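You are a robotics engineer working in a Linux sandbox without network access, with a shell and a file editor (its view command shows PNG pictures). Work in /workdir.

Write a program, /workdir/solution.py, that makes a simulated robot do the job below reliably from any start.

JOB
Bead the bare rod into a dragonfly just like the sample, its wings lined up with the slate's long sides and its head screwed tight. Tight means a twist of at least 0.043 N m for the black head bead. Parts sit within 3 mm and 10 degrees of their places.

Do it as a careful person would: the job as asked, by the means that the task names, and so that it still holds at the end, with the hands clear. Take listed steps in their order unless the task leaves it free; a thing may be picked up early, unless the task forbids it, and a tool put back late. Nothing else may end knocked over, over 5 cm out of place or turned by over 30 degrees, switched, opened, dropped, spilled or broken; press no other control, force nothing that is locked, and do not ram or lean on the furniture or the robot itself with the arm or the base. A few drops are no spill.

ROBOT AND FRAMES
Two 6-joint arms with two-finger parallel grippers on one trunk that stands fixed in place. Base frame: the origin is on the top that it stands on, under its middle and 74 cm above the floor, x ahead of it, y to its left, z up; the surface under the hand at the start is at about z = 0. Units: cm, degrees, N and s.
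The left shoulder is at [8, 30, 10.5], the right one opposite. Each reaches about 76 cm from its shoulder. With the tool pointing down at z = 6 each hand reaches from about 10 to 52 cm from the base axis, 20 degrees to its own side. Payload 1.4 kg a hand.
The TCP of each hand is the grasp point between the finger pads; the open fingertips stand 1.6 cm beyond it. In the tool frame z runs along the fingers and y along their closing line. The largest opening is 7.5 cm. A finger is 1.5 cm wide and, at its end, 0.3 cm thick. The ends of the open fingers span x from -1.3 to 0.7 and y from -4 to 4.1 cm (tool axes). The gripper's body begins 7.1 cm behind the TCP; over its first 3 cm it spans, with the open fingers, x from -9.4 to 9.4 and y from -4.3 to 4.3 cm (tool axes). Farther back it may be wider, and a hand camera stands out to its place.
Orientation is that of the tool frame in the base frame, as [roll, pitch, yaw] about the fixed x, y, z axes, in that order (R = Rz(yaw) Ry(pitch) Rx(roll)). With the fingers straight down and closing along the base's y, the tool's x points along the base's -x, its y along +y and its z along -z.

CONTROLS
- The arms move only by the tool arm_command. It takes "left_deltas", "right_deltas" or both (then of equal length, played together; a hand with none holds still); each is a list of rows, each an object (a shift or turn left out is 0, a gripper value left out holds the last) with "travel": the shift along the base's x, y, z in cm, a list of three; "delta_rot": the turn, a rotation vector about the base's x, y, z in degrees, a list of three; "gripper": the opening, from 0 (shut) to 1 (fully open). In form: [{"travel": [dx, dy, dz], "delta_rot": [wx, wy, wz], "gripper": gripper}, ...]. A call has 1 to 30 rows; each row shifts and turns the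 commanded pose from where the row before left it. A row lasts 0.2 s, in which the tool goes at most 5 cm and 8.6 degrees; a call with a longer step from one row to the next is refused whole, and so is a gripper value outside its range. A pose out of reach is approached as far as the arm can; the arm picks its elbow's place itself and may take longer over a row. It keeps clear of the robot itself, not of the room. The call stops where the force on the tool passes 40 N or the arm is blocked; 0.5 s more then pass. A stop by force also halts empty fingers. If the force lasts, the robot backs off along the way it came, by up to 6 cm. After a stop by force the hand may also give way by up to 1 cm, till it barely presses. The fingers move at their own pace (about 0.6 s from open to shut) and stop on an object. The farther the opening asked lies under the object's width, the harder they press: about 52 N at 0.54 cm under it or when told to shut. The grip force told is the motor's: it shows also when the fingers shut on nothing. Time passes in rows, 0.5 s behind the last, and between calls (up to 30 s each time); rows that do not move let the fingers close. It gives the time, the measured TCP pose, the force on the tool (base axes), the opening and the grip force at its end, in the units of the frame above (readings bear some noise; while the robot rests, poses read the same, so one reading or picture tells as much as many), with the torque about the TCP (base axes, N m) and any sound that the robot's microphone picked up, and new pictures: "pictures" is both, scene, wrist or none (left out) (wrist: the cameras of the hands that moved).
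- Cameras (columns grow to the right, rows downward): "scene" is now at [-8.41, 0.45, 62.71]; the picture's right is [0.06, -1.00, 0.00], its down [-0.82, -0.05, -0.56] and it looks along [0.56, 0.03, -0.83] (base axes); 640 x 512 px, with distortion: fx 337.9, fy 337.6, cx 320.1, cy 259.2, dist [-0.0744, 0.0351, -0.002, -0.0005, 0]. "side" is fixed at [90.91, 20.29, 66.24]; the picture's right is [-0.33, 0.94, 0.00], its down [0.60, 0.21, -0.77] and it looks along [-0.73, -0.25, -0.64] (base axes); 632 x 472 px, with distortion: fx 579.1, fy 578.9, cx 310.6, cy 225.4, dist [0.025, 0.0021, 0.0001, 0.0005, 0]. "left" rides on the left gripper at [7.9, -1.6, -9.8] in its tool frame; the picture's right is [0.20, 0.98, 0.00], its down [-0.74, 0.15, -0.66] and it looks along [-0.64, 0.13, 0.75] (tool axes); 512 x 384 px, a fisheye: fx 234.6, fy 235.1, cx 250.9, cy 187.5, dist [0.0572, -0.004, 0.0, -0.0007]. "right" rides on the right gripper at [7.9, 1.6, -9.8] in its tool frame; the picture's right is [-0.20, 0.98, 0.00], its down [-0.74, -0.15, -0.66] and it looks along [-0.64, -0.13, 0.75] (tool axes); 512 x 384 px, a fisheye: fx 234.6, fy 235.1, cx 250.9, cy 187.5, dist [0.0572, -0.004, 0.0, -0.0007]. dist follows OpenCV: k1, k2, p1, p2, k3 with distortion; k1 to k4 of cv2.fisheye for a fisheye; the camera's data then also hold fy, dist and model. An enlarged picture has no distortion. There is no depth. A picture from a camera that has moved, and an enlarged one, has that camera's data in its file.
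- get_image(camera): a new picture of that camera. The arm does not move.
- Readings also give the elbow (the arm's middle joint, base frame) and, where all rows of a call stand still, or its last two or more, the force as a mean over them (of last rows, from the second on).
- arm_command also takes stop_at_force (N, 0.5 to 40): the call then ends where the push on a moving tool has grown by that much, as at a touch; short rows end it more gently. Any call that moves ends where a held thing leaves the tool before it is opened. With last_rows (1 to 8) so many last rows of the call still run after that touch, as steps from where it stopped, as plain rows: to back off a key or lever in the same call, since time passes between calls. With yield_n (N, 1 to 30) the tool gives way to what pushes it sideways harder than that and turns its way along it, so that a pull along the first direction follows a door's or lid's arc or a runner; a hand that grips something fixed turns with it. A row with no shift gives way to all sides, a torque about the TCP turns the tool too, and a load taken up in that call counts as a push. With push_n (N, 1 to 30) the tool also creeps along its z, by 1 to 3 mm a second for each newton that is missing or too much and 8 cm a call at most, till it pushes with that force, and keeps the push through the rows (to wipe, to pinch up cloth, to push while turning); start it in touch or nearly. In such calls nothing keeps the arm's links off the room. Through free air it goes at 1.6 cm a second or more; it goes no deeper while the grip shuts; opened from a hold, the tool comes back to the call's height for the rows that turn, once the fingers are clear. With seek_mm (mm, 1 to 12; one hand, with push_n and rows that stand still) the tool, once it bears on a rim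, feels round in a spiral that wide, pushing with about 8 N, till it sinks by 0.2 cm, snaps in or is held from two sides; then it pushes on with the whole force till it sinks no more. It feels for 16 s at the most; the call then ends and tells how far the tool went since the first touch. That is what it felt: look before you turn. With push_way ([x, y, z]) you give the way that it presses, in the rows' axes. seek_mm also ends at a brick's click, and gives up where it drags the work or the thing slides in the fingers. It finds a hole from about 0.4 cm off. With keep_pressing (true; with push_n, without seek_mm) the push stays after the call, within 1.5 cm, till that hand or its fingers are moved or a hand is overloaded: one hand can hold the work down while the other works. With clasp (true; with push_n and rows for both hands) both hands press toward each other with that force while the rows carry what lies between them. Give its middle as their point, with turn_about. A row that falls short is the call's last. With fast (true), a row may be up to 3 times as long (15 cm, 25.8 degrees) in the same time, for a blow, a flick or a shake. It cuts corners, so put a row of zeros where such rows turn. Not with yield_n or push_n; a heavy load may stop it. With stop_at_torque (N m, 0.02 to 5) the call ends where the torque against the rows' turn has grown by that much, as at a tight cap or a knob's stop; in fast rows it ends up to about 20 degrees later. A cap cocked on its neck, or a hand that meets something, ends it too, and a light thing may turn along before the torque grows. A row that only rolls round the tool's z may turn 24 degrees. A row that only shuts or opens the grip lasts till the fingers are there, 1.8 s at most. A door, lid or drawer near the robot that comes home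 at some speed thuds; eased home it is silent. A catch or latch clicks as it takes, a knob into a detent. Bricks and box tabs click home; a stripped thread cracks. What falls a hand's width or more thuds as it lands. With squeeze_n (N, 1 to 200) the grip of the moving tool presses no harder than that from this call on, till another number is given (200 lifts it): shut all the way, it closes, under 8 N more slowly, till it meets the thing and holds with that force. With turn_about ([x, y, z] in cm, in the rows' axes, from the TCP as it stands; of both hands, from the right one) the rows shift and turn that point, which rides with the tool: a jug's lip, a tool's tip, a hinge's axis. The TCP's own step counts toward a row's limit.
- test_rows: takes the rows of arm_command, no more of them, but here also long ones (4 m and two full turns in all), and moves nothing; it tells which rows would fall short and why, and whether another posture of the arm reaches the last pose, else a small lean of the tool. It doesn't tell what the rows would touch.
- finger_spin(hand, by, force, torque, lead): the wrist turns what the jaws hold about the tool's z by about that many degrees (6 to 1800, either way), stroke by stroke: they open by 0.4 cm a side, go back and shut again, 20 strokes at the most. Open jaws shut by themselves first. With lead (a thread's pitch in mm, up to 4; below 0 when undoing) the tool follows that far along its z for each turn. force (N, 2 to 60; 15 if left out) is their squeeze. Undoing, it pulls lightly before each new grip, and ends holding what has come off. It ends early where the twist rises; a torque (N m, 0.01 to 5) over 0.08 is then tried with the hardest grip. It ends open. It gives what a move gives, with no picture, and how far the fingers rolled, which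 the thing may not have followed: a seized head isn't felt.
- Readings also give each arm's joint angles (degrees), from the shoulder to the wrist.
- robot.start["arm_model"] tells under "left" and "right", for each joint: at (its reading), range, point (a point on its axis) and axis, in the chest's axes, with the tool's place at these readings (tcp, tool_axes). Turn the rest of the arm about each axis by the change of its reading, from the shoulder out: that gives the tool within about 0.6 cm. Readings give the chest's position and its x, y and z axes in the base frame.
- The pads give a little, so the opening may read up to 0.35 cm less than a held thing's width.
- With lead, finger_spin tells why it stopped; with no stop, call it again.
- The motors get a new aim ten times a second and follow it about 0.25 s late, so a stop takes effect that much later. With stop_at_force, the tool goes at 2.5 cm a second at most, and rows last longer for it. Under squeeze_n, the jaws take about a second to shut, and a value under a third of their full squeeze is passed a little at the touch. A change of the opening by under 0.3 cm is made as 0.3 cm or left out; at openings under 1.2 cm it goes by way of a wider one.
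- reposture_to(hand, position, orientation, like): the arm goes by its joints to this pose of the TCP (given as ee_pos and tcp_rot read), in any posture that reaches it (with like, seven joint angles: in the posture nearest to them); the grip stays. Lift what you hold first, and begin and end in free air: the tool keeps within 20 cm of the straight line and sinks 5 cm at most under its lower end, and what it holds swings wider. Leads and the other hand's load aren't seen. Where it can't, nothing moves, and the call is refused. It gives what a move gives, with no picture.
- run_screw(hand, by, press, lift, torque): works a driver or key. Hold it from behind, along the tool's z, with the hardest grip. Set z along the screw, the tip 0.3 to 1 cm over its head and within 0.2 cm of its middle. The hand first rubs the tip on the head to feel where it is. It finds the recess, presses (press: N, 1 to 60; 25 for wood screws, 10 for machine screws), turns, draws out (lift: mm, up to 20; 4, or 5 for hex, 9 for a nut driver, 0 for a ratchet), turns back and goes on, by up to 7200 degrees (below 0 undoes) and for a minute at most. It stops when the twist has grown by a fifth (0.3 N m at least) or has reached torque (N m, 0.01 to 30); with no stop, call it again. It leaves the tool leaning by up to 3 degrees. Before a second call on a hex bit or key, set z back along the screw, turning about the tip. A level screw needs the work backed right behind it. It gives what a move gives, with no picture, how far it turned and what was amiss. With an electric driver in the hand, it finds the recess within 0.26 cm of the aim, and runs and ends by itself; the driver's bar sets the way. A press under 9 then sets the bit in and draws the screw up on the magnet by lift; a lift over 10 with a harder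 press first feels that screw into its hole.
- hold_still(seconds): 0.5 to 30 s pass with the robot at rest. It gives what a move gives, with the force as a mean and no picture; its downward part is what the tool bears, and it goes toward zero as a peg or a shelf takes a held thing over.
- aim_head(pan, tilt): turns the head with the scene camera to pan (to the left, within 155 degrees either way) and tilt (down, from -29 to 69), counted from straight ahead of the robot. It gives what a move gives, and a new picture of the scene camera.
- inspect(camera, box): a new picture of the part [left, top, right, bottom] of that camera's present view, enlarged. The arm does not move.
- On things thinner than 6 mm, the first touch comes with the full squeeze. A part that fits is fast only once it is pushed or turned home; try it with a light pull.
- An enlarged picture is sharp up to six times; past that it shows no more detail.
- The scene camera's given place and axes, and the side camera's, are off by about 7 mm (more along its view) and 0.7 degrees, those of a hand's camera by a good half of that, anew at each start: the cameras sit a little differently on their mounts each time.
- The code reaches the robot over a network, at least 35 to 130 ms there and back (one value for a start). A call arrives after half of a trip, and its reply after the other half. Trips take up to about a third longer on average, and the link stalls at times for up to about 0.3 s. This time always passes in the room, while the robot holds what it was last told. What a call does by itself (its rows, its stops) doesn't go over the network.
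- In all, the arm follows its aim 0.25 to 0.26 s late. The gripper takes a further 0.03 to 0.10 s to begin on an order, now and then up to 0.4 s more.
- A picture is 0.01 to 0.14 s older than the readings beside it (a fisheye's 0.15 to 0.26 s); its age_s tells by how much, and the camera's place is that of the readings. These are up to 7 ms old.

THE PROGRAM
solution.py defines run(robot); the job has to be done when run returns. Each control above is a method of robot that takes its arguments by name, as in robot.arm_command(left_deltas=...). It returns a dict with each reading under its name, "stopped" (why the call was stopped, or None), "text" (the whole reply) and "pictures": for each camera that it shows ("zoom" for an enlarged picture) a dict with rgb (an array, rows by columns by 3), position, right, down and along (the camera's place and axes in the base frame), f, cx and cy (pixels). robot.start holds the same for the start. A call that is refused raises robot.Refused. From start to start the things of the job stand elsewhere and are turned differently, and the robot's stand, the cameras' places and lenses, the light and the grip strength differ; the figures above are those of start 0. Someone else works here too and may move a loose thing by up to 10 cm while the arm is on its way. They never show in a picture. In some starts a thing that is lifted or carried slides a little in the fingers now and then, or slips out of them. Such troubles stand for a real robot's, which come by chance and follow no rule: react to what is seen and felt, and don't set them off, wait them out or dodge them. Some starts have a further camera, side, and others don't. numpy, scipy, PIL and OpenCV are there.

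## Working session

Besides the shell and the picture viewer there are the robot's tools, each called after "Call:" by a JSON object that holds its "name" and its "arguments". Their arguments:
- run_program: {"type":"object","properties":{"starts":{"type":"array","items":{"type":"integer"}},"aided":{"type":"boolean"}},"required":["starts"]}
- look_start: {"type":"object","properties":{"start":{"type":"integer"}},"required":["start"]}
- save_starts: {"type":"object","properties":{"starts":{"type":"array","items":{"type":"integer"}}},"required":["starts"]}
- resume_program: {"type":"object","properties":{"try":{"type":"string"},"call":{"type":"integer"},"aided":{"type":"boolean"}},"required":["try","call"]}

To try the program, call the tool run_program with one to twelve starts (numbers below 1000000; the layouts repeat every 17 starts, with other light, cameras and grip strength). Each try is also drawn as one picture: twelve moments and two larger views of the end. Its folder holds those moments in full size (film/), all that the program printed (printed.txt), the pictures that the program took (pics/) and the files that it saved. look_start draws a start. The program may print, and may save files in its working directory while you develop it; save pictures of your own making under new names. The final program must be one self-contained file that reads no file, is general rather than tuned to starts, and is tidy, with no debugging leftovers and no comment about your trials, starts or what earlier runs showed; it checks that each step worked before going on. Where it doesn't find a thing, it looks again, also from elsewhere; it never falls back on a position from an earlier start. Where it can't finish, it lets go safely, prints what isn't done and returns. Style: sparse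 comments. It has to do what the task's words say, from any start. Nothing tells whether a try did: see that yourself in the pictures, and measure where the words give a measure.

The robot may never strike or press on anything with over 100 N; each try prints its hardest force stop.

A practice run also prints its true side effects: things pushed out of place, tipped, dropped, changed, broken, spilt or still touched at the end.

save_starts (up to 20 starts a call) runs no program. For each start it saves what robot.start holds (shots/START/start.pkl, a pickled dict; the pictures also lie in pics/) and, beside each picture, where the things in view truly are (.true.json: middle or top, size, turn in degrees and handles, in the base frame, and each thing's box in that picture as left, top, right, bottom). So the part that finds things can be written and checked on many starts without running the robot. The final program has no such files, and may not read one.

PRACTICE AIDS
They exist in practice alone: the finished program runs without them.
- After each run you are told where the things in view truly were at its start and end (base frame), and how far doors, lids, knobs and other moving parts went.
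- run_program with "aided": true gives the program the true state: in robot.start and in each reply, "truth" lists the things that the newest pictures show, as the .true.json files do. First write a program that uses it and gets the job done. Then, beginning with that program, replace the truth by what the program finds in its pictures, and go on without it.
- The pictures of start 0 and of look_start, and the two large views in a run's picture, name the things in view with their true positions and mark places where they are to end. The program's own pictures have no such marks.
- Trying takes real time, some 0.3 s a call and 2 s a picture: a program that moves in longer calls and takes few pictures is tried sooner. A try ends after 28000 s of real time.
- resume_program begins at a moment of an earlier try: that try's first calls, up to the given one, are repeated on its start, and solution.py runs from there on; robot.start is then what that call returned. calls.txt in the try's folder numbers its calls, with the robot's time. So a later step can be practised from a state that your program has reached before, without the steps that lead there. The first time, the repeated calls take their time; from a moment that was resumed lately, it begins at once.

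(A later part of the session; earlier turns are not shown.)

```bash
cd /workdir && cat src/g_grasp.py src/g_slide.py
```

```text
# ---------------------------------------------------------------- picking parts up and setting them down

GRIP_POINT = np.array([0.25, 0, 1.28])
TILTS = (-32, -22, -10, 0, 12, 22, 28, 35, 40, 44, 47, 50)
SQUEEZE = 12


@dataclass
class Grasp:
    cost: float
    arm: Arm
    part: Part
    pose: Pose
    opening: float
    hover: np.ndarray


def aimed(place, azimuth, tilt, point=GRIP_POINT):
    """The tool's pose that has its point at that place."""
    R = attitude(azimuth, tilt)
    return Pose(place - R @ point, R)


def hover_over(arm, pose):
    outward = np.interp(arm.distance_of(pose.p), [22, 40], [1.5, -1.5])
    return pose.shifted(3.5 * Z + outward * heading(arm.bearing_of(pose.p)))


def lowest_point(part):
    return min(part.pose.out(solid.points)[:, 2].min() for solid in (part.shape, *part.shape.blades))


def lowest_finger(pose, opening):
    balls = finger_balls(opening)
    return np.min(pose.out(balls[:, :3])[:, 2] - balls[:, 3])


def way_up(shape, R):
    """A part's axes in the tool's frame; a plain bead may as well count as upside down."""
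    if shape is HEAD or shape.blades or R[:, 2] @ attitude(0, 10)[2] > 0:
        return R
    return R * [1, -1, -1]


def handling_cost(arm, shape, R, slate, grace=0):
    """How awkward a part is that has these axes in the tool's frame. Under 6 it can be threaded as it is."""
    x, y, z = up = way_up(shape, R)[:, 2]
    tilt, askew = np.degrees(np.arctan2(-x, -z)), np.degrees(np.arcsin(min(1, abs(y))))
    least = np.interp(arm.distance_of(slate.p), [40, 49, 58], [27, 37, 49])  # what the wrist needs over the rod
    if askew < 10 + grace and least - grace < tilt < 58 + grace:
        swing = abs(wrap(bearing(slate.R[:, 0]) - arm.bearing_of(slate.p), 180)) if shape.blades else 0
        return ((tilt - max(38, least + 5)) / 13) ** 2 + min(2.5, (swing / 35) ** 2)
    return 7 + min(angle(up, attitude(0, t)[2]) for t in (-30, -10, 10, 30, 48)) / 8


def plan_grasps(bench, arm, part, attitudes):
    shape, axis, plans = part.shape, part.pose.R[:, 2], []
    bottom = part.pose.out(shape.points)[:, 2].min()
    variants = [(1.7, 0, 0), (0.8, 0, 1.5)]  # spare opening, how far above the middle to grip, and the cost
    if off_edge(bench.board, part.pose.p) < 1.6 and not shape.blades:
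        variants.append((1.7, 0.5 * (part.pose.p[2] - bottom), 3))
    for R in attitudes:
        askew, slope = abs(angle(R[:, 1], axis) - 90), abs(angle(R[:, 1], Z) - 90)
        askew = min(askew, 90 - askew if shape.height > shape.radius else 90)
        if askew > slope + 21 or (shape.blades and abs(R[:, 1] @ part.pose.R[:, 0]) > 0.2):
            continue
        cost = slope / 4 + askew / 5 + (wrap(bearing(-R[:, 0] + R[:, 2]) - arm.bearing_of(part.pose.p)) / 50) ** 2
        cost += handling_cost(arm, shape, R.T @ part.pose.R, bench.stand) + 6 * max(0, R[2, 0] + 0.4)
        cost += (arm.bearing_of(part.pose.p) / 60) ** 2 + 12 * bool(shape.blades) * abs(R[:, 1] @ part.pose.R[:, 0])
        for spare, lift, extra in variants if slope < 5 else [(1.0, 0, 0)]:
            pose, opening = Pose(part.pose.p - R @ GRIP_POINT, R), 2 * shape.radius + spare
            rise = bottom + (0.28 if slope < 5 else 0.05) - lowest_finger(pose, opening)
            plans.append((cost + extra, pose.shifted(Z * max(lift, rise)), opening))
    if not plans:
        return []
    costs, poses, openings = map(np.array, zip(*plans))
    q, ok = arm.solve([*poses, *(hover_over(arm, pose) for pose in poses)])
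    q, floors, things, grasps = q.reshape(2, -1, 6), bench.floors(), bench.things(part), []
    if not floor_under(bench.board, part.pose.p):
        things.append(Part(BOARD, bench.board))
    for opening in set(openings[ok.reshape(2, -1).all(0)]):
        chosen = np.flatnonzero(ok.reshape(2, -1).all(0) & (openings == opening))
        middles, radii = body(arm, q[:, chosen].reshape(-1, 6), opening)
        to_floor, to_things = ((distance_to(some, middles) - radii).reshape(2, len(chosen), -1).min(0)
                               for some in (floors, things))
        lever = norm(middles[0] - poses[chosen[0]].out(CORNER), axis=1)
        spare = np.minimum(to_things / np.interp(lever, [1, 20], [0.25, 1.3]),
                           np.where((lever < 4) & (to_floor > -0.05), 9, to_floor / 0.7)).min(1)
        total = costs[chosen] + 4 * np.maximum(0, 2 - spare) ** 2
        total += 0.1 * np.maximum(0, 8 - arm.slack(q[0, chosen])) ** 2
        grasps += [Grasp(cost, arm, part, poses[k], opening, q[1, k])
                   for cost, k, s in zip(total, chosen, spare) if s > -0.3]
    return grasps


def choose_grasp(bench, part):
    """The easiest grasp; one with the jaws aslant only where no level one reaches."""
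    line = bearing(part.pose.R[:, 0 if part.shape.blades else 2])
    grasps = []
    for arm in bench.arms:
        ways = [way for way in line + np.arange(0, 360, 10) if abs(wrap(way - arm.bearing_of(part.pose.p))) < 110]
        grasps += plan_grasps(bench, arm, part, [attitude(way, tilt) for way in ways for tilt in TILTS])
    for arm in bench.arms:
        if 60 < arm.distance_of(part.pose.p) < 78 and all(grasp.cost > 9 for grasp in grasps):
            rolled = [attitude(arm.bearing_of(part.pose.p) + swing, tilt, side * roll) for swing in range(-30, 31, 10)
                      for tilt in range(47, 63, 3) for roll in (10, 20, 30) for side in (1, -1)]
            grasps += plan_grasps(bench, arm, part, rolled)
    return min(grasps, key=lambda grasp: grasp.cost + bench.whim * bench.rng.normal(), default=None)


def examine(arm, part):
    """The part's pose as the hovering hand sees it."""
    shape = part.shape
    view = arm.look(part.pose.p, 3)
    pose, score = locate_loose(view, shape, part.pose, 3, 1.2)
    if score > 0.15:
        close = arm.look(pose.p)
        if shape.blades:
            pose, score = locate_loose(close, shape, Pose(pose.p, part.pose.R), 0.5, 1, view)
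            pose, _ = wing_direction(view, shape, pose, np.arange(-40, 41.))
        else:
            fits = {rival: identify(close, rival, Pose(pose.p, part.pose.R), 0.5, 0.7, 5) for rival in rivals(shape)}
            pose, score = fits[shape]
            score *= score > max(fit[1] for fit in fits.values()) - 0.1
    if score < 0.3 or pose.p[2] > part.pose.p[2] + 2.5:
        raise Setback(f'the hand does not see the {full_name(shape)} in the expected place')
    return pose


def close_in(arm, shape, thing, wanted):
    """Brings the jaws round a thing, to the tool pose wanted about its middle. Gives its pose as last seen."""
    def look():
        view = arm.look(thing.p)
        hidden = arm.cover(arm.tool.into(thing.p), view.pose.p)
        if shape.colour == 'pale':
            seen, score = locate_by_post(view, shape, first, 0.6, 0.15)
            if score < 0.27:
                seen, score = locate(view, shape, first, 0.35, 0.03, 2, hidden)
        else:
            seen, score = locate(view, shape, thing, 0.8, 0.3, 3, hidden)
        place = seen.p if score > 0.25 else thing.p
        return Pose(place, thing.R), arm.tool.out(CORNER) - wanted.out(CORNER) - place

    first = thing
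    height = np.interp(arm.distance_of(thing.p), [55, 65], [0.9, 1.5])  # a stretched arm is less steady
    for attempt in range(8):
        goal = arm.raised(wanted.shifted(thing.p), height)
        if norm(goal.p - arm.tool.p) > 1.3:
            arm.glide(goal.shifted(0.3 * Z))
        arm.settle(goal, 0.22 * height, height - 0.55, 2)
        thing, miss = look()
        if norm(miss - miss[2] * arm.rise()) < 0.27 + 0.03 * attempt:
            arm.sink_to(wanted.shifted(thing.p).out(CORNER)[2])
            thing, miss = look()
            if norm((miss @ arm.tool.R) * [1, 0.5, 1]) < 0.36 + 0.04 * attempt:
                return thing
            arm.sink(-height)
    raise Setback(f'the fingers could not be brought round the {full_name(shape)}')


def pick(bench, grasp):
    """Takes the part. False where a close look shows it lying otherwise than thought."""
    arm, part, shape = grasp.arm, grasp.part, grasp.part.shape
    bench.travel(arm, grasp.hover, grasp.opening, berth=5)
    thing, plain = examine(arm, part), not (shape is HEAD or shape.blades)
    if plain and thing.R[:, 2] @ part.pose.R[:, 2] < 0:
        thing = Pose(thing.p, thing.R * [1, -1, -1])
    if max(angle(thing.R.T, part.pose.R.T)[[0, 2] if shape.blades else [2]]) > 20:
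        part.pose = at_rest(Pose(part.pose.p, thing.R))
        if not shape.blades:
            part.pose = part.pose.shifted(Z * (floor_under(bench.board, part.pose.p) - lowest_point(part)))
        return False
    if plain and part.surveyed and max(angle(part.pose.R[:, 2], Z), angle(thing.R[:, 2], Z)) < 9:
        local = arm.tool.inverse() @ thing
        arm.learn(thing, part.pose)
        thing = arm.tool @ local
    thing, wanted = at_rest(thing), grasp.pose.shifted(-part.pose.p)
    if shape.blades:
        wanted = wanted.turned(turn(Z * wrap(bearing(thing.R[:, 0]) - bearing(part.pose.R[:, 0]))), 0 * Z)
    thing = close_in(arm, shape, thing, wanted)
    held = arm.tool.inverse() @ thing
    arm.grip(0, SQUEEZE)
    bench.parts.remove(part)
    arm.load = Part(shape, Pose(held.p * [1, 0, 1], way_up(shape, held.R)))
    above = hover_over(arm, arm.tool)
    arm.glide(arm.raised(arm.tool, 1.5) if arm.distance_of(thing.p) > 58 else arm.tool.shifted(1.5 * Z), 0.7)
    arm.glide(above)
    look_at_load(arm)
    return True


def look_at_load(arm):
    """Checks that the part is still held, and whether it has slid or turned."""
    shape = arm.load.shape
    if arm.width < 0.6:
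        arm.load = None
        raise Setback(f'the fingers have lost the {full_name(shape)}')
    guess = arm.tool @ arm.load.pose
    view = arm.look(guess.p, 4.5 if shape.blades else 6)
    hidden = arm.cover(arm.load.pose.p, view.pose.p)
    if shape.blades:
        starts = [guess @ Pose(0 * Z, turn(Z * yaw)) for yaw in np.arange(-24, 25, 1.5)]
        fits = [refine(view, shape.whole, start, start, 0.05, 2, hidden, 0.12) for start in starts]
        seen, score = max(fits, key=lambda fit: fit[1] - abs(arm.tool.into(fit[0].p)[1]) / 2)
        seen = guess @ Pose(0 * Z, turn(Z * bearing(guess.R.T @ seen.R[:, 0])))
    else:
        seen, score = locate(view, shape, guess, 0.8, 0.2, 6, hidden)
        seen.R = seen.R if angle(seen.R[:, 2], guess.R[:, 2]) > 12 else guess.R
    if score > 0.25:
        held = arm.tool.inverse() @ seen
        arm.load.pose = Pose(np.clip(held.p, [-9, -0.1, -9], [9, 0.1, 9]), held.R)


def free_spots(bench, arm, shape):
    spots = np.dstack(np.meshgrid(np.arange(14, 60, 2.), np.arange(-30, 31, 2.), 0)).reshape(-1, 3)
    spots[:, 2] = floor_under(bench.board, spots)
    room = np.minimum(distance_to(bench.things(), spots + Z), off_edge(bench.board, spots))
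    wanted = 7 if shape.blades else 4.5
    cost = 3 * np.maximum(0, wanted - room) + np.abs(arm.distance_of(spots) - 33) / 5 + np.abs(spots[:, 1]) / 15
    return spots[np.argsort(cost + bench.rng.random(len(cost)))[:8]]


def set_down(bench, arm):
    """Puts the load on a free spot near by, as upright as the hand can turn it."""
    load, plans = arm.load, []
    for rank, spot in enumerate(free_spots(bench, arm, load.shape)):
        for swing in range(-90, 91, 30):
            for tilt in TILTS:
                R = attitude(arm.bearing_of(spot) + swing, tilt)
                pose = Pose(spot - R @ load.pose.p, R)
                low = min(lowest_point(Part(load.shape, pose @ load.pose)), lowest_finger(pose, arm.width))
                cost = angle(R @ load.pose.R[:, 2], Z) / 4 + (swing / 50) ** 2 + rank / 5
                plans.append((cost, pose.shifted(Z * (spot[2] - low))))
    costs, poses = zip(*plans)
    q, ok = arm.solve([*poses, *(pose.shifted(3 * Z) for pose in poses)])
    ok &= (clearance(arm, q, 4, bench.things(), load) > 1.5) & (clearance(arm, q, 4, bench.floors()) > -0.01)
    costs = np.where(ok.reshape(2, -1).all(0), costs, np.inf)
    best = costs.argmin()
    if not np.isfinite(costs[best]):
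        raise Setback(f'there is no free spot for the {full_name(load.shape)}')
    bench.travel(arm, q[len(poses) + best])
    look_at_load(arm)
    arm.glide(poses[best].shifted(0.7 * Z), 0.8)
    touch_down(arm, 2.5)
    arm.sink(-0.1)
    pose = poses[best] @ load.pose
    if angle(pose.R[:, 2], Z) < 35:
        pose = pose.turned(turn_between(pose.R[:, 2], Z), pose.p)
    bench.parts.append(Part(load.shape, at_rest(pose), surveyed=False))
    let_go(arm)


def touch_down(arm, depth):
    """Lowers the hand by the shoulder, in small steps, until something bears it."""
    top, boost = arm.tool.p[2], 0
    while top - arm.tool.p[2] < depth and boost < 0.5:
        before = arm.tool.p[2]
        arm.sink(0.4, boost)
        boost += 0.3 * (before - arm.tool.p[2] < 0.15)
    return boost > 0.5


def let_go(arm):
    arm.load = None
    arm.grip(arm.width + 1.6, SQUEEZE)
    arm.glide(arm.tool.shifted(3.5 * Z))
# ---------------------------------------------------------------- sliding far parts into reach


@dataclass
class Slide:
    cost: float
    arm: Arm
    part: Part
    pose: Pose
    shift: np.ndarray


def is_far(bench, part):
    if min(arm.distance_of(part.pose.p) for arm in bench.arms) < 66.5:
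        return False
    grasp = choose_grasp(bench, part)
    return not grasp or grasp.cost > 7 or abs(grasp.pose.R[2, 1]) > 0.1


def remoteness(bench, places):
    """How far each place is from the nearest arm that has no stand in its way."""
    distances = []
    for arm in bench.arms:
        line = np.linspace(arm.chain.base, places + 6 * Z, 30)
        distances.append(arm.distance_of(places) + np.maximum(0, 7 - distance_to(bench.stands(), line).min(0)))
    return np.min(distances, 0)


def touches(arm, part):
    """How the rolled hand's lower finger can push the part with its edge or drag it under its back.

    Gives the tool's pose, the way, the run-up and a cost."""
    floor = lowest_point(part)
    for swing, side, tilt, roll in product(range(-44, 45, 4), (1, -1), (52, 58, 64, 67, 70), (65, 75, 90)):
        R = attitude(arm.bearing_of(part.pose.p) + swing, tilt, side * roll)
        way, edge = heading(bearing(R[:, 0])), CORNER + [0, -side * FULL_OPENING / 2, -1.3]
        pose = Pose(part.pose.p - (part.shape.radius + 1.2) * way - R @ edge, R)
        yield pose.shifted(Z * (floor - lowest_finger(pose, FULL_OPENING))), way, 1.2, abs(R[2, 0]) + (tilt - 52) / 12
        pose = Pose(part.pose.p + Z * (part.pose.p[2] - floor) - R @ [-0.3, -side * (FULL_OPENING / 2 + 0.5), 0.7], R)
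        for way in map(heading, range(80, 281, 6)):
            hook = way @ R @ unit([0, -3 * side, 1])
            if hook > 0:
                yield pose.shifted(-0.4 * way), way, 0, 4 - 8 * hook + (tilt - 52) / 4


def plan_slides(bench, arm, part):
    poses, ways, run_ups, extras = map(np.array, zip(*touches(arm, part)))
    things, slides, worst, alive = bench.things(part), [], np.zeros(len(poses)), np.arange(len(poses))
    least = min(distance_to(things, part.pose.p), off_edge(bench.board, part.pose.p), part.shape.radius + 1.2) - 0.2
    for length in np.arange(0, 14, 1.5):
        q, ok = arm.solve([poses[k].shifted(length * ways[k]) for k in alive])
        places = part.pose.p + np.maximum(0, length - run_ups[alive, None]) * ways[alive]
        middles, radii = body(arm, q, FULL_OPENING)
        room, slack = clearance(arm, q, FULL_OPENING, things), np.maximum(arm.slack(q), 1)
        ok &= np.all(distance_to(bench.floors(), middles) - radii > np.where(radii > 1.2, 0.9, -0.15), 1) & (room > 1.5)
        ok &= (np.minimum(distance_to(things, places), off_edge(bench.board, places)) > least) & (slack > 4)
        worst[alive] = np.maximum(worst[alive], 2 * np.maximum(0, 3 - room) + 20 / slack)
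        gains = remoteness(bench, part.pose.p) - np.maximum(62, remoteness(bench, places))
        costs, useful = length / 20 + (worst + extras)[alive] - gains, ok & (gains > 2)
        slides += [Slide(cost, arm, part, poses[k], length * ways[k]) for cost, k in zip(costs[useful], alive[useful])]
        alive = alive[ok]
        if not len(alive):
            break
    return slides


def choose_slide(bench, part):
    slides = [slide for arm in bench.arms for slide in plan_slides(bench, arm, part)]
    return min(slides, key=lambda slide: slide.cost, default=None)


def slide_closer(bench, slide):
    arm = slide.arm
    bench.travel(arm, arm.nearest(slide.pose.shifted(4 * Z)), FULL_OPENING)
    pose = slide.pose.shifted(examine(arm, slide.part).p - slide.part.pose.p)
    arm.settle(arm.raised(pose, 2.5), 0.3, 0.8, 3)
    for boost in (0, 0.3, 0.7, 1.1, 1.5):
        height = (arm.tool.out(CORNER) - pose.out(CORNER))[2]
        if height > -0.1:
            arm.sink(height + 0.2, boost)
    path, _ = arm.solve([arm.tool.shifted(share * slide.shift - Z) for share in np.linspace(0, 1, 10)], arm.q)
    arm.follow(path, 0.5)
    arm.sink(-2.5)
    arm.glide(arm.raised(arm.tool, 2.5))


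def gather(bench):
    """Slides the parts closer that are too far off for the jaws."""
    for _ in range(5):
        far = [part for part in bench.parts if part.shape in bench.order[bench.done:] and is_far(bench, part)]
        slide = next(filter(None, (choose_slide(bench, part) for part in far)), None)
        if not slide:
            return
        slide_closer(bench, slide)
        bench.survey()
```

```bash
cd /workdir && cat src/h_thread.py src/i_finish.py
```

```text
# ---------------------------------------------------------------- threading


def clutter(bench, arm, poses):
    """From 0 to 1 for each pose of the tool: how nearly the sample stands behind the rod for its camera."""
    sights = unit(np.array([bench.stand.p - pose.out(arm.mount.p) for pose in poses]) * [1, 1, 0])
    apart = bench.sample.p - bench.stand.p
    return np.interp(np.abs(np.cross(sights, apart)[:, 2]), [2.5, 4, 8], [1, 0.2, 0]) * (sights @ apart > 0)


def watch(bench, arm, way=None, other=None):
    """Brings the arm's camera level with the rod's tip, looking about that way."""
    tip = bench.stand.p + Z * ROD_LENGTH
    way = arm.bearing_of(tip) + 14 * arm.side if way is None else way
    poses = [Pose(tip - distance * heading(azimuth) + 2.5 * Z, attitude(azimuth, tilt))
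             for azimuth in way + arm.side * (np.array([0, -10, 10, -20, 20, -30, -45]) - 14 * bench.whim)
             for tilt in (45, 52, 37, 60, 70) for distance in (14, 17, 12)]
    q, ok = arm.solve(poses)
    room = np.where(ok, clearance(arm, q, FULL_OPENING, bench.floors() + bench.things()), -9)
    if room.max() < 1.5:
        raise Setback(f'the {arm.name} hand has no place to watch the rod from')
    merits = np.minimum(room, 3) - 9 * (room < 1.5) - clutter(bench, arm, poses) - np.arange(len(poses)) / 100
    if other:
        merits += np.minimum(clearance(arm, q, FULL_OPENING, [], None, other), 4.5) / 4
    best = merits.argmax()
    if norm(arm.tool.p - poses[best].p) > 1.5 or not arm.watching:
        bench.travel(arm, q[best], FULL_OPENING)
        arm.watching = True


def free_rod(bench):
    return rod_shape(np.clip(ROD_LENGTH - sum(shape.height for shape in bench.order[:bench.done]), THREAD_LENGTH, 3.5))


def find_tip(bench, arm):
    """Where little of the rod is bare, the top bead leads to it."""
    rod, tip = free_rod(bench), bench.tip(arm)
    shape, guess, depth_spread = rod, Pose(tip, np.eye(3)), 0.3
    if rod.height < 3:
        beads = [part for part in bench.stack(arm)[:bench.done] if not part.shape.blades]
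        bead = max(beads[-2:], key=lambda part: part.shape.radius)
        shape, guess, depth_spread = bead.shape, bead.pose, 0.7
    seen, score = locate(arm.look(tip - Z, 3), shape, guess, 3, depth_spread, 4)
    if score > 0.45 and shape is rod:
        ray = unit(arm.lens.pose.into(seen.p))
        arm.learn(seen, guess.shifted(-arm.rod_offset), depth_weight=0)
        camera = arm.tool @ arm.mount
        seen.p = camera.out(ray * norm(guess.p - camera.p))
    if score > 0.3:
        arm.rod_offset += seen.p - guess.p
    return score > 0.3


def mouth_of(load):
    return load.pose.out([0, 0, -load.shape.height / 2])


def over_rod(bench, arm, yaw, gap):
    """The tool's pose that holds the load upright, turned to yaw, that far over the tip."""
    return Pose(bench.tip(arm) + Z * (gap + arm.load.shape.height / 2), turn(Z * yaw)) @ arm.load.pose.inverse()


def choose_yaw(bench, arm):
    """How to turn the load over the rod, and the posture for it; None where the arm can't."""
    shape, yaws = arm.load.shape, np.arange(0, 360, 2.)
    poses = [over_rod(bench, arm, yaw, gap) for gap in (0.8, 3) for yaw in yaws]
    q, ok = arm.chain.solve(poses, tolerance=0.9)
    (low, high), ok = q.reshape(2, -1, 6), ok[:len(yaws)]
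    swings = wrap(np.array([bearing(pose.R[:, 2]) for pose in poses[:len(yaws)]]) - arm.bearing_of(bench.stand.p))
    costs = np.abs(swings - 12 * (1 if shape is HEAD else arm.side)) / 10 + 2 * clutter(bench, arm, poses[:len(yaws)])
    if shape.blades:
        costs += np.abs(wrap(yaws - bearing(bench.stand.R[:, 0]), 180))
    room = clearance(arm, high, 4, bench.things())
    best = (costs + 20 * np.maximum(0, 2 - room) + 3 * np.maximum(0, 2 - arm.slack(low)) + 1000 * ~ok).argmin()
    if not ok[best] or room[best] < 0.8:
        return None
    return yaws[best], arm.nearest(poses[len(yaws) + best], mouth_of(arm.load))


def look_at_tip(bench, seer, shape):
    return seer.look(bench.tip(seer) + 0.5 * Z, 4 if shape.blades else 5 if seer.load else 6)


def see_load(arm, seer, view, shift=0):
    """The arm's load in the seer's view, or None."""
    shape, guess = arm.load.shape, (arm.tool @ arm.load.pose).shifted(seer.rod_offset - arm.rod_offset + shift)
    spreads = (0.5, 0.15, 3) if seer is arm else (1.4, 1.2, (3, 8, 3)) if shape.blades else (1.4, 0.15, 5)
    seen, score = locate(view, shape.whole, guess, *spreads, arm.cover(arm.load.pose.p, view.pose.p))
    return Part(shape, seen) if score > 0.22 else None


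def measure_gap(bench, arm):
    """From the rod's tip to the mouth of the load, as both hands' cameras see it; None where they don't."""
    rod, load, axes, offsets = free_rod(bench), arm.load, [], []
    for seer in (arm, bench.other(arm)):
        view = look_at_tip(bench, seer, load.shape)
        tip, score = locate(view, rod, Pose(bench.tip(seer), np.eye(3)), min(1, rod.height / 1.5), 0.3, 4)
        if score < 0.25:
            return None
        shift = (tip.p - bench.tip(seer)) * (seer is not arm)
        seen = None if seer is arm and load.shape.blades else see_load(arm, seer, view, shift)
        if seer is arm and not (seen and abs(arm.tool.into(seen.pose.p)[1]) < 0.2):
            seen = Part(load.shape, arm.tool @ load.pose)
        if not seen:
            return None
        seer.rod_offset += shift
        sight = tip.p - view.pose.p
        across = unit(np.cross(sight, Z))
        for axis in [across] if seer is arm else [across, unit(np.cross(across, sight))]:
            axes.append(axis)
            offsets.append(axis @ unit(mouth_of(seen) - view.pose.p) * norm(sight))
    gap = np.linalg.solve(axes, offsets)
    note_lean(arm, seen.pose, tip.R[:, 2] if rod.height > 1.5 else Z, sight)
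    arm.rod_offset += arm.tool.out(mouth_of(load)) - gap - bench.tip(arm)
    return gap


def note_lean(arm, seen, upright, sight):
    """Where the load is seen to have turned about the jaws' line, its pose in the hand follows."""
    believed, sight = (arm.tool @ arm.load.pose).R[:, 2], unit(sight)
    share = sight @ arm.tool.R[:, 1]
    lean = sight @ (turn_of(turn_between(upright, seen.R[:, 2])) - turn_of(turn_between(Z, believed)))
    if abs(lean) > 5 and abs(share) > 0.5:
        arm.load.pose = arm.load.pose.turned(turn(Y * 0.7 * lean / share), arm.load.pose.p)


def slide_on(bench, arm, gap):
    """Lowers the load over the tip, and tells whether the other hand sees it well down."""
    watcher = bench.other(arm)
    depth, demands = (0.35, (0.12, 0)) if arm.load.shape is HEAD else (0.8, (0.45, 0.45))
    for boost, enough in zip((0, 0.2), demands):
        arm.sink(gap + depth, boost)
        seen = see_load(arm, watcher, look_at_tip(bench, watcher, arm.load.shape))
        gap = (mouth_of(seen) - bench.tip(watcher) if seen else arm.tool.out(mouth_of(arm.load)) - bench.tip(arm))[2]
        if gap < -enough:
            return True
    arm.sink(gap - 1)
    return False


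def thread(bench, arm, yaw, posture):
    """Sets the load on the rod's tip."""
    watcher = bench.other(arm)
    way = bearing(arm.chain.pose(posture).R[:, 2]) + (72 if arm.load.shape.blades else 58) * arm.side
    if clearance(arm, posture, arm.width, [], arm.load, (watcher, watcher.q))[0] < 3:
        watch(bench, watcher, way, (arm, posture))
    bench.travel(arm, posture)
    watch(bench, watcher, way, (arm, posture))
    if np.abs(arm.q - posture).max() > 5:
        bench.travel(arm, posture, make_way=False)
    gap, blind = None, 0
    for attempt in range(14):
        if gap is None:
            look_at_load(arm)
            blind += 1
            if blind > 5 or not find_tip(bench, watcher):
                break
            find_tip(bench, arm)
            arm.glide(over_rod(bench, arm, yaw, 1.2))
        gap = measure_gap(bench, arm)
        if gap is None:
            yaw += 3 * blind * (-1) ** blind
            continue
        mouth = mouth_of(arm.load)
        slant = arm.rise(mouth)
        if norm((gap - slant * (gap[2] + 0.15))[:2]) > 0.12 + 0.008 * attempt or gap[2] > 1:
            arm.settle(arm.raised(over_rod(bench, arm, yaw, -0.15), 0.75, mouth), 0.09, 0.25, 4, mouth)
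        elif slide_on(bench, arm, gap[2]):
            return
        else:
            gap = None
    raise Setback(f'the {full_name(arm.load.shape)} could not be lined up with the rod')


def shows_threaded(bench, arm):
    part = bench.stack(arm)[bench.done]
    view = arm.look(part.pose.p, 4 if part.shape.blades else 5)
    if part.shape.blades:
        part.pose, _ = wing_direction(view, part.shape, part.pose)
    seen, score = locate(view, part.shape.whole, part.pose, 1.2, 0.5, 3)
    height = part.pose.p[2] + 0.4 * (part.shape is HEAD)
    return score > (0.25 if part.shape.blades else 0.4) and abs(seen.p[2] - height) < 0.6


def is_threaded(bench, arm):
    """Whether the next part is seen in its place on the rod, by that hand or else by the other."""
    for seer in (arm, bench.other(arm)):
        if not seer.watching:
            watch(bench, seer)
        if shows_threaded(bench, seer):
            return True
    return False
# ---------------------------------------------------------------- lining the wings up

COMB_RADIUS = 3.3


def wing_errors(bench):
    """For each pair of wings on the rod, its angle to the slate's long sides."""
    view, errors = bench.look_at_stand(), {}
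    for part in bench.stack()[:bench.done]:
        if part.shape.blades:
            pose, fit = wing_direction(view, part.shape, part.pose, np.arange(-90, 90.))
            if fit < 0.2:
                raise Setback(f'the {full_name(part.shape)} are not to be seen on the rod')
            errors[part.shape] = wrap(bearing(bench.stand.R.T @ pose.R[:, 0]), 180)
    return errors


def astride(hub, azimuth, tilt, back=0):
    """The tool's pose with its fingers on both sides of the near blade."""
    height = hub.shape.blades[0].points[:, 2].mean() - 0.2 + 0.3 * back
    return aimed(hub.pose.p - (COMB_RADIUS + back) * heading(azimuth) + Z * height, azimuth, tilt, CORNER)


def comb(bench, shape, error, bias):
    """Leads the near blade round between the open fingers, and closes them until it has no play."""
    hub, plans = next(part for part in bench.stack() if part.shape is shape), []
    things = [part for part in bench.things() if norm((part.pose.p - hub.pose.p)[:2]) > 1]
    for arm in bench.arms:
        for line in bearing(hub.pose.R[:, 0]) + bias + np.array([0, 180]):
            for tilt in (55, 62, 48):
                azimuths = line + np.linspace(error - np.clip(error, -15, 15), 0, 8)
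                q, ok = arm.solve([astride(hub, azimuths[0], tilt, 4.5), *(astride(hub, a, tilt) for a in azimuths)])
                room = min(3, clearance(arm, q, FULL_OPENING, things).min()) if ok.all() else -9
                plans.append((room + min(arm.slack(q).min(), 40) / 100 - 0.6 * (tilt < 50), arm, tilt, azimuths, q[0]))
    room, arm, tilt, azimuths, posture = max(plans, key=lambda plan: plan[0])
    if room < 1:
        raise Setback(f'the {full_name(shape)} are out of reach')
    bench.travel(arm, posture, FULL_OPENING)
    for back in (4.5, 0):
        if not find_tip(bench, arm):
            raise Setback('the rod is not where it was')
        if back:
            arm.follow(arm.solve([astride(hub, a, tilt).shifted(arm.rod_offset) for a in azimuths], arm.q)[0], 1)
    arm.settle(astride(hub, azimuths[-1], tilt).shifted(arm.rod_offset), 0.08, 0.3, 3)
    for opening in (3, 1.5, 0.45, 3):
        arm.grip(opening, 4)
    arm.glide(astride(hub, azimuths[-1], tilt, 6).shifted(arm.rod_offset), 1)


def line_up_wings(bench):
    biases = {}
    for attempt in range(8):
        errors = wing_errors(bench)
        astray = [shape for shape in errors if abs(errors[shape]) > 4.5 + 0.4 * attempt]
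        if not astray:
            return
        shape = astray[0]
        biases[shape] = np.clip(biases[shape] - 0.6 * errors[shape], -8, 8) if shape in biases else 0
        comb(bench, shape, errors[shape], biases[shape])
    raise Setback('the wings could not be lined up')


# ---------------------------------------------------------------- screwing the head on

THREAD_TURNS = 6
RUNNING_SQUEEZE, TIGHTENING_SQUEEZE = 3, 12  # the pads slip on the head at about 0.0085 N m for each newton


def widest_stroke(bench, arm, other_posture):
    """The tilt and the falling azimuths of the longest clockwise stroke that the hand has room for."""
    middle, other = bench.stack()[-1].pose.p + Z * THREAD_LENGTH, (bench.other(arm), other_posture)
    azimuths, strokes = arm.bearing_of(middle) + np.arange(50, -51, -5), []
    things = [part for part in bench.things() if norm((part.pose.p - middle)[:2]) > 1]
    for tilt in (35, 40, 45, 50):
        q, ok = arm.solve([aimed(middle, azimuth, tilt) for azimuth in azimuths])
        ok &= (arm.slack(q) > 2) & (clearance(arm, q, 4, things) > 2)
        ok &= clearance(arm, q, 4, [], None, other) > 2 + (4 * bench.whim) % 3
        stretches = np.split(np.arange(len(ok)), np.flatnonzero(np.diff(ok)) + 1)
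        strokes += [(tilt, azimuths[stretch]) for stretch in stretches if ok[stretch[0]]]
    return max(strokes, key=lambda stroke: len(stroke[1]) - stroke[0] / 4, default=(0, []))


class Screwing:
    """One hand that turns the head stroke by stroke, by circling it."""

    def __init__(self, bench, arm):
        self.bench, self.arm = bench, arm
        self.tilt, self.azimuths = widest_stroke(bench, arm, bench.other(arm).q)
        if len(self.azimuths) < 5:
            raise Setback(f'the {arm.name} hand has no room to turn the head')
        self.marks, self.middles = np.linspace(self.azimuths[-1], self.azimuths[0], 4), []
        middle = bench.stack(arm)[-1].pose.p + Z * THREAD_LENGTH / 2
        bench.travel(arm, arm.nearest(aimed(middle + 2.5 * Z - heading(self.marks[0]), self.marks[0], self.tilt)), 4)
        middle = self.find_head(middle, 2.5).p
        for mark in self.marks:
            arm.glide(aimed(middle + 0.2 * Z, mark, self.tilt))
            head = self.find_head(middle, 1)
            middle = head.p
            self.middles.append(middle)
        self.phase, self.lead = bearing(head.R[:, 0]), np.zeros(3)
        self.middles = np.array(self.middles)  # the readings put the head at another place for each azimuth

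    def find_head(self, middle, reach):
        view = self.arm.look(middle, 3 if reach > 1 else 6)
        hidden = self.arm.cover(self.arm.tool.into(middle), view.pose.p)
        seen, score = locate(view, HEAD, Pose(middle, np.eye(3)), reach, 0.5 * reach, 3, None if reach > 1 else hidden)
        if score < 0.35:
            raise Setback('the head is not on the rod')
        return seen

    def circle(self, azimuths, point, lead=0):
        middles = np.stack([np.interp(azimuths, self.marks, column) for column in self.middles.T], 1)
        points = np.linspace(point, point + lead, len(azimuths))
        path, _ = self.arm.solve([aimed(m, a, self.tilt, p) for m, a, p in zip(middles, azimuths, points)], self.arm.q)
        self.arm.follow(path)

    def stroke(self, squeeze, span):
        """Turns the fingers by up to span, and brings them back open. Tells whether the head's dots have moved."""
        arm = self.arm
        miss = arm.tool.into(self.middles[-1]) - GRIP_POINT
        self.lead = np.clip(self.lead - 0.6 * miss, -0.5, 0.5)
        if np.any(np.abs(miss) > [0.25, 0.15, 0.25]):
            arm.settle(aimed(self.middles[-1], self.azimuths[0], self.tilt), 0.17, 0.2, 2, GRIP_POINT)
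        point, start = arm.tool.into(self.middles[-1]) * [1, 0, 1], bearing(arm.tool.R[:, 2])
        arm.grip(0, squeeze)
        if arm.width < 1.5:
            raise Setback('the fingers missed the head')
        self.circle(self.azimuths[1:span // 5 + 1], point)
        turned = wrap(start - bearing(arm.tool.R[:, 2]))
        self.bench.turned += turned
        arm.grip(3.6, SQUEEZE)
        self.circle(np.linspace(self.azimuths[0] - turned, self.azimuths[0], 12)[1:], GRIP_POINT, self.lead)
        head, phase = self.find_head(self.middles[-1], 1), self.phase
        self.middles += head.p - self.middles[-1]
        self.phase = bearing(head.R[:, 0])
        return abs(wrap(self.phase - phase, 360 / BELT_DOTS)) > 1.8


def start_thread(bench, arm):
    """Gives the head its first turn before the fingers let go of it."""
    middle = arm.tool.out(arm.load.pose.p)
    path, ok = arm.solve([arm.tool.turned(turn(-Z * a), middle) for a in range(5, 41, 5)], arm.q)
    other = bench.other(arm)
    ok &= clearance(arm, path, 4, stacked(bench.sample, bench.order) + FIXTURES, None, (other, other.q)) > 1.5
    if ok[0]:
        arm.follow(path[np.logical_and.accumulate(ok)])


def plan_hold(bench, arm):
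    """The pose in which the shut fingers press on the slate, with the most room left for the other hand."""
    spots = [bench.stand.out([x, y, 0]) for x in (-3.3, -1.7, 0, 1.7, 3.3) for y in (-2.5, 0, 2.5)
             if np.hypot(x, y) > 2.4]
    turns = [attitude(arm.bearing_of(bench.stand.p) + swing, tilt, roll)
             for swing in range(-45, 46, 15) for tilt in (40, 48, 56) for roll in (0, 45, 90, -45, -90)]
    poses = [Pose(spot - R @ CORNER, R) for spot in spots for R in turns]
    q, ok = arm.solve(poses)
    middles, radii = body(arm, q, 0)
    lever = norm(middles[0] - poses[0].out(CORNER), axis=1)
    around = bench.floors() + [part for part in bench.things() if part.pose is not bench.stand]
    room = np.where(ok, ((distance_to(around, middles) - radii) / np.interp(lever, [1, 20], [0.7, 1.3])).min(1), -9)
    chosen = [k for k in np.argsort(-room)[:60] if room[k] > 1]
    spans = [len(widest_stroke(bench, bench.other(arm), q[k])[1]) for k in chosen]
    merits = [min(span, 12) / 4 + min(room[k], 2.5) - norm(poses[k].out(CORNER) - bench.stand.p) / 3
              for k, span in zip(chosen, spans)]
    return (max(merits), poses[chosen[np.argmax(merits)]]) if chosen else (0, None)


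def hold_slate(bench, arm, pose):
    back = 3.5 * Z - 2 * pose.R[:, 2] * [1, 1, 0]
    bench.travel(arm, arm.nearest(pose.shifted(back)), 4)
    foot = bench.stack()[0]
    seen, score = locate(arm.look(foot.pose.p, 3), foot.shape, foot.pose, 2.5, 1.2, 4)
    if score < 0.3:
        raise Setback('the stand is not where it was')
    arm.grip(0)
    arm.glide(pose.shifted(seen.p - foot.pose.p + 1.5 * Z))
    arm.glide(pose.shifted(seen.p - foot.pose.p + 0.2 * Z), 0.7)
    arm.press_down(8)


def screw_tight(bench):
    """Runs the head down lightly. It is tight once the pads slip on it under twice the twist that is asked for."""
    bench.look_at_stand()
    (_, pose), holder = max(((plan_hold(bench, arm), arm) for arm in bench.arms),
                            key=lambda plan: plan[0][0] + plan[1].distance_of(bench.stand.p) / 20)
    if pose is None:
        raise Setback('no hand has room to hold the slate')
    hold_slate(bench, holder, pose)
    screwing, still = Screwing(bench, bench.other(holder)), 0
    limit = max(bench.turned + 360 * 3, 360 * 2 * THREAD_TURNS)
    while not bench.tight:
        if bench.turned > limit:
            raise Setback('the head does not come tight')
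        if still < (2 if bench.turned > 360 * (THREAD_TURNS - 1) else 4):
            still = 0 if screwing.stroke(RUNNING_SQUEEZE, 90) else still + 1
        else:
            bench.tight, still = not any(screwing.stroke(TIGHTENING_SQUEEZE, span) for span in (20, 15)), still - 1
    for arm in (screwing.arm, holder):
        arm.glide(hover_over(arm, arm.tool))
```

```bash
cd /workdir && grep -n -i "setback\|held up" runs/037_start147/log.txt | cut -c1-420 | head -12; echo; grep -n -i "setback\|held up" runs/037_start134/log.txt | cut -c1-420 | head -12; head -c 1500 runs/037_start147/moves.txt; cat exp/trace.py | head -80
```

```text
200:756#421 add_part  !! the left arm was held up: left hand out of reach, approached as far as the arm can: row 13 (row 13: the arm would meet the robot's body; short by 1.2 cm and 2.0 degrees)
205:774#438 add_part  !! the left arm was held up: left hand out of reach, approached as far as the arm can: row 13 (row 13: the arm would meet the robot's body; short by 0.5 cm and 1.0 degrees)

163:560#334 add_part  !! the right arm was held up: right hand out of reach, approached as far as the arm can: row 12 (row 12: the arm would meet the other arm; short by 0.8 cm and 1.0 degrees)
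168:584#353 close_in R pink [19.07 21.26  2.04]z[-0. -0.  1.]x2 [-0.75 -0.16  1.22]z[ 0.71  0.16 -0.68]x-168 !! the right arm was held up: right hand out of reach, approached as far as the arm can: row 2 (row 2: the arm would meet the other arm; short by 0.3 cm and 0.0 degrees)
169:584#353 add_part  !! the right arm was held up: right hand out of reach, approached as far as the arm can: row 2 (row 2: the arm would meet the other arm; short by 0.3 cm and 0.0 degrees)
5#5 r park/follow/_play q [-12.3 -51.3 115.2  66.4  88.3  -1.4] q-aim [-0.8  0.   0.2  0.1 -0.5 -0.4] c [ 22.72 -33.21  22.7 ] w 7.49 f [-1. -1. -2.] dm [ 0.02  0.   -0.02]
9#6 l park/follow/_play q [-12.4 -51.7 115.2  66.3  88.1  -1.4] q-aim [-0.8 -0.4  0.1  0.  -0.7 -0.4] c [22.68 33.19 22.84] w 7.49 f [-0. -0. -1.] dm [ 0.02  0.03 -0.02]
25#20 l travel/follow/_play q [ 48.3 -18.9 109.9  47.3 109.1  20.1] q-aim [-0.1 -0.3 -0.2  0.3 -0.1 -0.3] c [30.01  9.53 19.08] w 7.49 f [-0.  1.  1.] dm [ 0.01 -0.    0.01]
30#23 l travel/follow/_play q [-12.2 -51.  115.6  66.3  88.3  -0.7] q-aim [ 1.   0.  -0.   0.   0.7  0.7] c [22.75 33.04 22.8 ] w 7.49 f [-1. -1. -1.] dm [-0.03  0.03 -0.05]
34#24 r travel/follow/_play q [ 60.6  -0.3  94.8  49.1 117.4  31.7] q-aim [-0.2  0.2  0.5 -0.2 -0.4 -0.1] c [29.9   0.15 18.44] w 7.49 f [ 0.  0. -2.] dm [0.01 0.   0.01]
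41#27 r travel/follow/_play q [ -9.2 -52.1 113.4  66.9  91.1  -0.7] q-aim [ 1.3 -0.6 -0.9  0.4  0.7  0.6] c [ 22.6  -32.9   23.44] w 7.49 f [-2. -1. -1.] dm [ 0.02 -0.01 -0.01]
48#28 l travel/follow/_play q [ 23.8  56.8  39.4  52.6 104.5  22.6] q-aim [-0.1  0.4 -0.8  0.5 -0.1 -0. ] c [60.47  8.54  4.45] w 2.99 f [-8.  4. -2.] dm [-0.03  0.03 -0.02]
51#31 l glide/follow/_play q [ 23.9  66.9  20.7  59.4 103.8  22.6] q-aim [-0.1  0.3 -2.3  0.6 -0.1 -0. ] c [62.37  7.73  3.51] w 2.99 f [-4.  2.  1.] dm [-0.    0.04 -0.02]
56#32 l close_in/settle/_play q [ 24.   66.4  26.7  57.3 104.   22.8] q-aim [ 0.   0.7  1.3 -0.   0.1  0.2] c [61.import sys,os,pickle,time,functools
sys.path.insert(0,'/workdir')
import dbg
from PIL import Image
os.makedirs('dbg',exist_ok=True)
_n=[0];_T=[0,0];_log=open('log.txt','w',buffering=1);_truth={};_B=[None]
def log(*a): print(f'{_T[0]:.0f}#{_T[1]}',*a,file=_log)
def _fmt(x):
    if isinstance(x,Arm):return x.name[0].upper()
    if isinstance(x,Shape):return x.name
    if isinstance(x,Pose):return f'{x.p}z{x.R[:,2]}x{bearing(x.R[:,0]):.0f}'
    if isinstance(x,Part):return f'{x.shape.name}{_fmt(x.pose)}s{x.score:.2f}'
    if isinstance(x,Grasp):return f'G({x.cost:.1f} {x.arm.name[0]} {x.part.shape.name} az{bearing(x.pose.R[:,1])-90:.0f} t{np.degrees(np.arctan2(-x.pose.R[2,0],-x.pose.R[2,2])):.0f} sl{90-angle(x.pose.R[:,1],Z):.0f} w{x.opening:.1f})'
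    if isinstance(x,Slide):return f'D({x.cost:.1f} {x.arm.name[0]} {_fmt(x.pose)} {x.shift})'
    if isinstance(x,(Bench,View)):return ''
    if isinstance(x,dict):return _fmt(list(x.items()))
    if isinstance(x,float):return f'{x:.2f}'
    if isinstance(x,(tuple,list)):return ' '.join(map(_fmt,x))
    return str(x)
def _trace(name,after=None):
    f=globals().get(name)
    if not f:return
    def g(*a,**k):
        try:r=f(*a,**k)
        except Setback as e: log(name,_fmt(a),'!!',e);raise
        log(name,_fmt(a),'->',_fmt(r),after(*a) if after else '');return r
    globals()[name]=g
def _pic(name):
    f=globals()[name]
    def g(view,shape,guess,*a):
        pose,score=f(view,shape,guess,*a)
        if getattr(view,'call',None):
            _n[0]+=1;hidden=a[3] if len(a)>3 else None;gp=getattr(guess,'p',guess)
            im=dbg.draw(view,[view.pixels(outline(view,shape,pose,hidden)[0]),view.pixels(gp)],f'#{view.call} {sys._getframe(1).f_code.co_name} {shape.name} {score:.2f} d{norm(pose.p-view.pose.p):.1f}\n{pose.p-gp} {pose.R[:,2]}',flip=view.pose.R[2,1]>0,size=400)
            Image.fromarray(im).save(f'dbg/{view.call:04d}_{_n[0]:03d}_{shape.name}.jpg',quality=88)
            pickle.dump((name,view.call,(view.pose.p,view.pose.R),shape.name+'*'*(bool(shape.blades) and shape.whole is shape),shape.height,(gp,getattr(guess,'R',None)),a[:3],getattr(hidden,'args',None),(pose.p,pose.R),score,sys._getframe(1).f_code.co_name),open('fits.pkl','ab'))
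        return pose,score
    globals()[name]=g
_pic('locate');_pic('identify')
_enl=enlarge
def enlarge(*a):
    v=_enl(*a);v.call=_T[1]
    if sys._getframe(1).f_code.co_name!='mosaic':pickle.dump((cv2.imencode('.jpg',(v.rgb[...,::-1]*255+.5).astype(np.uint8),[1,95,cv2.IMWRITE_JPEG_SAMPLING_FACTOR,cv2.IMWRITE_JPEG_SAMPLING_FACTOR_444])[1],v.f,v.centre,v.pose.p,v.pose.R,_truth.get('t')),open(f'dbg/raw{v.call}.pkl','wb'))
    return v
_cov=Arm.cover
def _cover(self,m,c):
    h=_cov(self,m,c);h.args=(self.tool.p,self.tool.R,self.width,m,c);return h
Arm.cover=_cover
def _true(*names): return 'TRUE '+' | '.join(f"{t['name'].split()[0]} {t['centre']} y{t['yaw']} t{t['tilt']}" for t in _truth.get('t',[]) if any(n in t['name'] for n in names)) if _truth else ''
for _f in 'choose_grasp set_down touch_down slide_on'.split():_trace(_f)
_trace('examine',lambda a,p:_true(p.shape.name))
_trace('close_in',lambda a,s,t,w:f'corner {a.tool.out(CORNER)} miss {a.tool.out(CORNER)-w.out(CORNER)-t.p} err {a.errors.round(1)}')
_trace('look_at_load',lambda a:f'{_fmt(a.load)} w{a.width}')
_trace('find_tip',lambda b,a:a.rod_offset)
_trace('measure_gap',lambda b,a:f'ax{(a.tool@a.load.pose).R[:2,2]} '+_true(a.load.shape.name,'stand'))
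_trace('shows_threaded',lambda b,a:_true(b.order[b.done].name,'stand','wing'))
def _save(bench):
    class P(pickle.Pickler):
        def persistent_id(s,o):
            if isinstance(o,_Robot):return 'robot'
            if isinstance(o,np.ndarray) and o.size>1e5:return 'None'
            if isinstance(o,type) and globals().get(o.__name__) is o and o.__name__ in('Bench','Arm','Pose','Part','Chain','View','Shape'):return o.__name__
            if isinstance(o,Shape) and SHAPES.get(o.name) is o:return 'SHAPES["%s"]'%o.name
            if o is PIN or o is POST:return o.name.upper()
    P(open(f'ck_{_T[1]}.pkl','wb')).dump(bench);log('SAVED',bench.done)
def _load(f,robot):
    class U(pickle.Unpickler):
        def persistent_load(s,i):return eval(i,globals(),{'robot':robot})
    _B[0]=U(open(f,'rb')).load();_T[1]=int(f.split('_')[-1][:-4]);return _B[0]
_trace('add_part',lambda b:_save(b))
_trace('slide_closer',lambda b,d:_true(d.part.shape.name))
_rd=Arm.read
def _read(s,r):_rd(s,r);s.force=np.array(r[s.name+'_wrist_force'])
Arm.read=_read
def _meth(cls,name,after):
    f=getattr(cls,name)
    def g(self,*a,**k):
        r=f(self,*a,**k);log(name,_fmt(a),'->',_fmt(r),after(self));return r
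    setattr(cls,name,g)
_meth(Screwing,'stroke',lambda s:f'{s.middles[-1]} ph{s.phase%(360/22):.1f} T{s.bench.turned:.0f} f{s.bench.other(s.arm).force} '+_true('head','stand','wing'))
```

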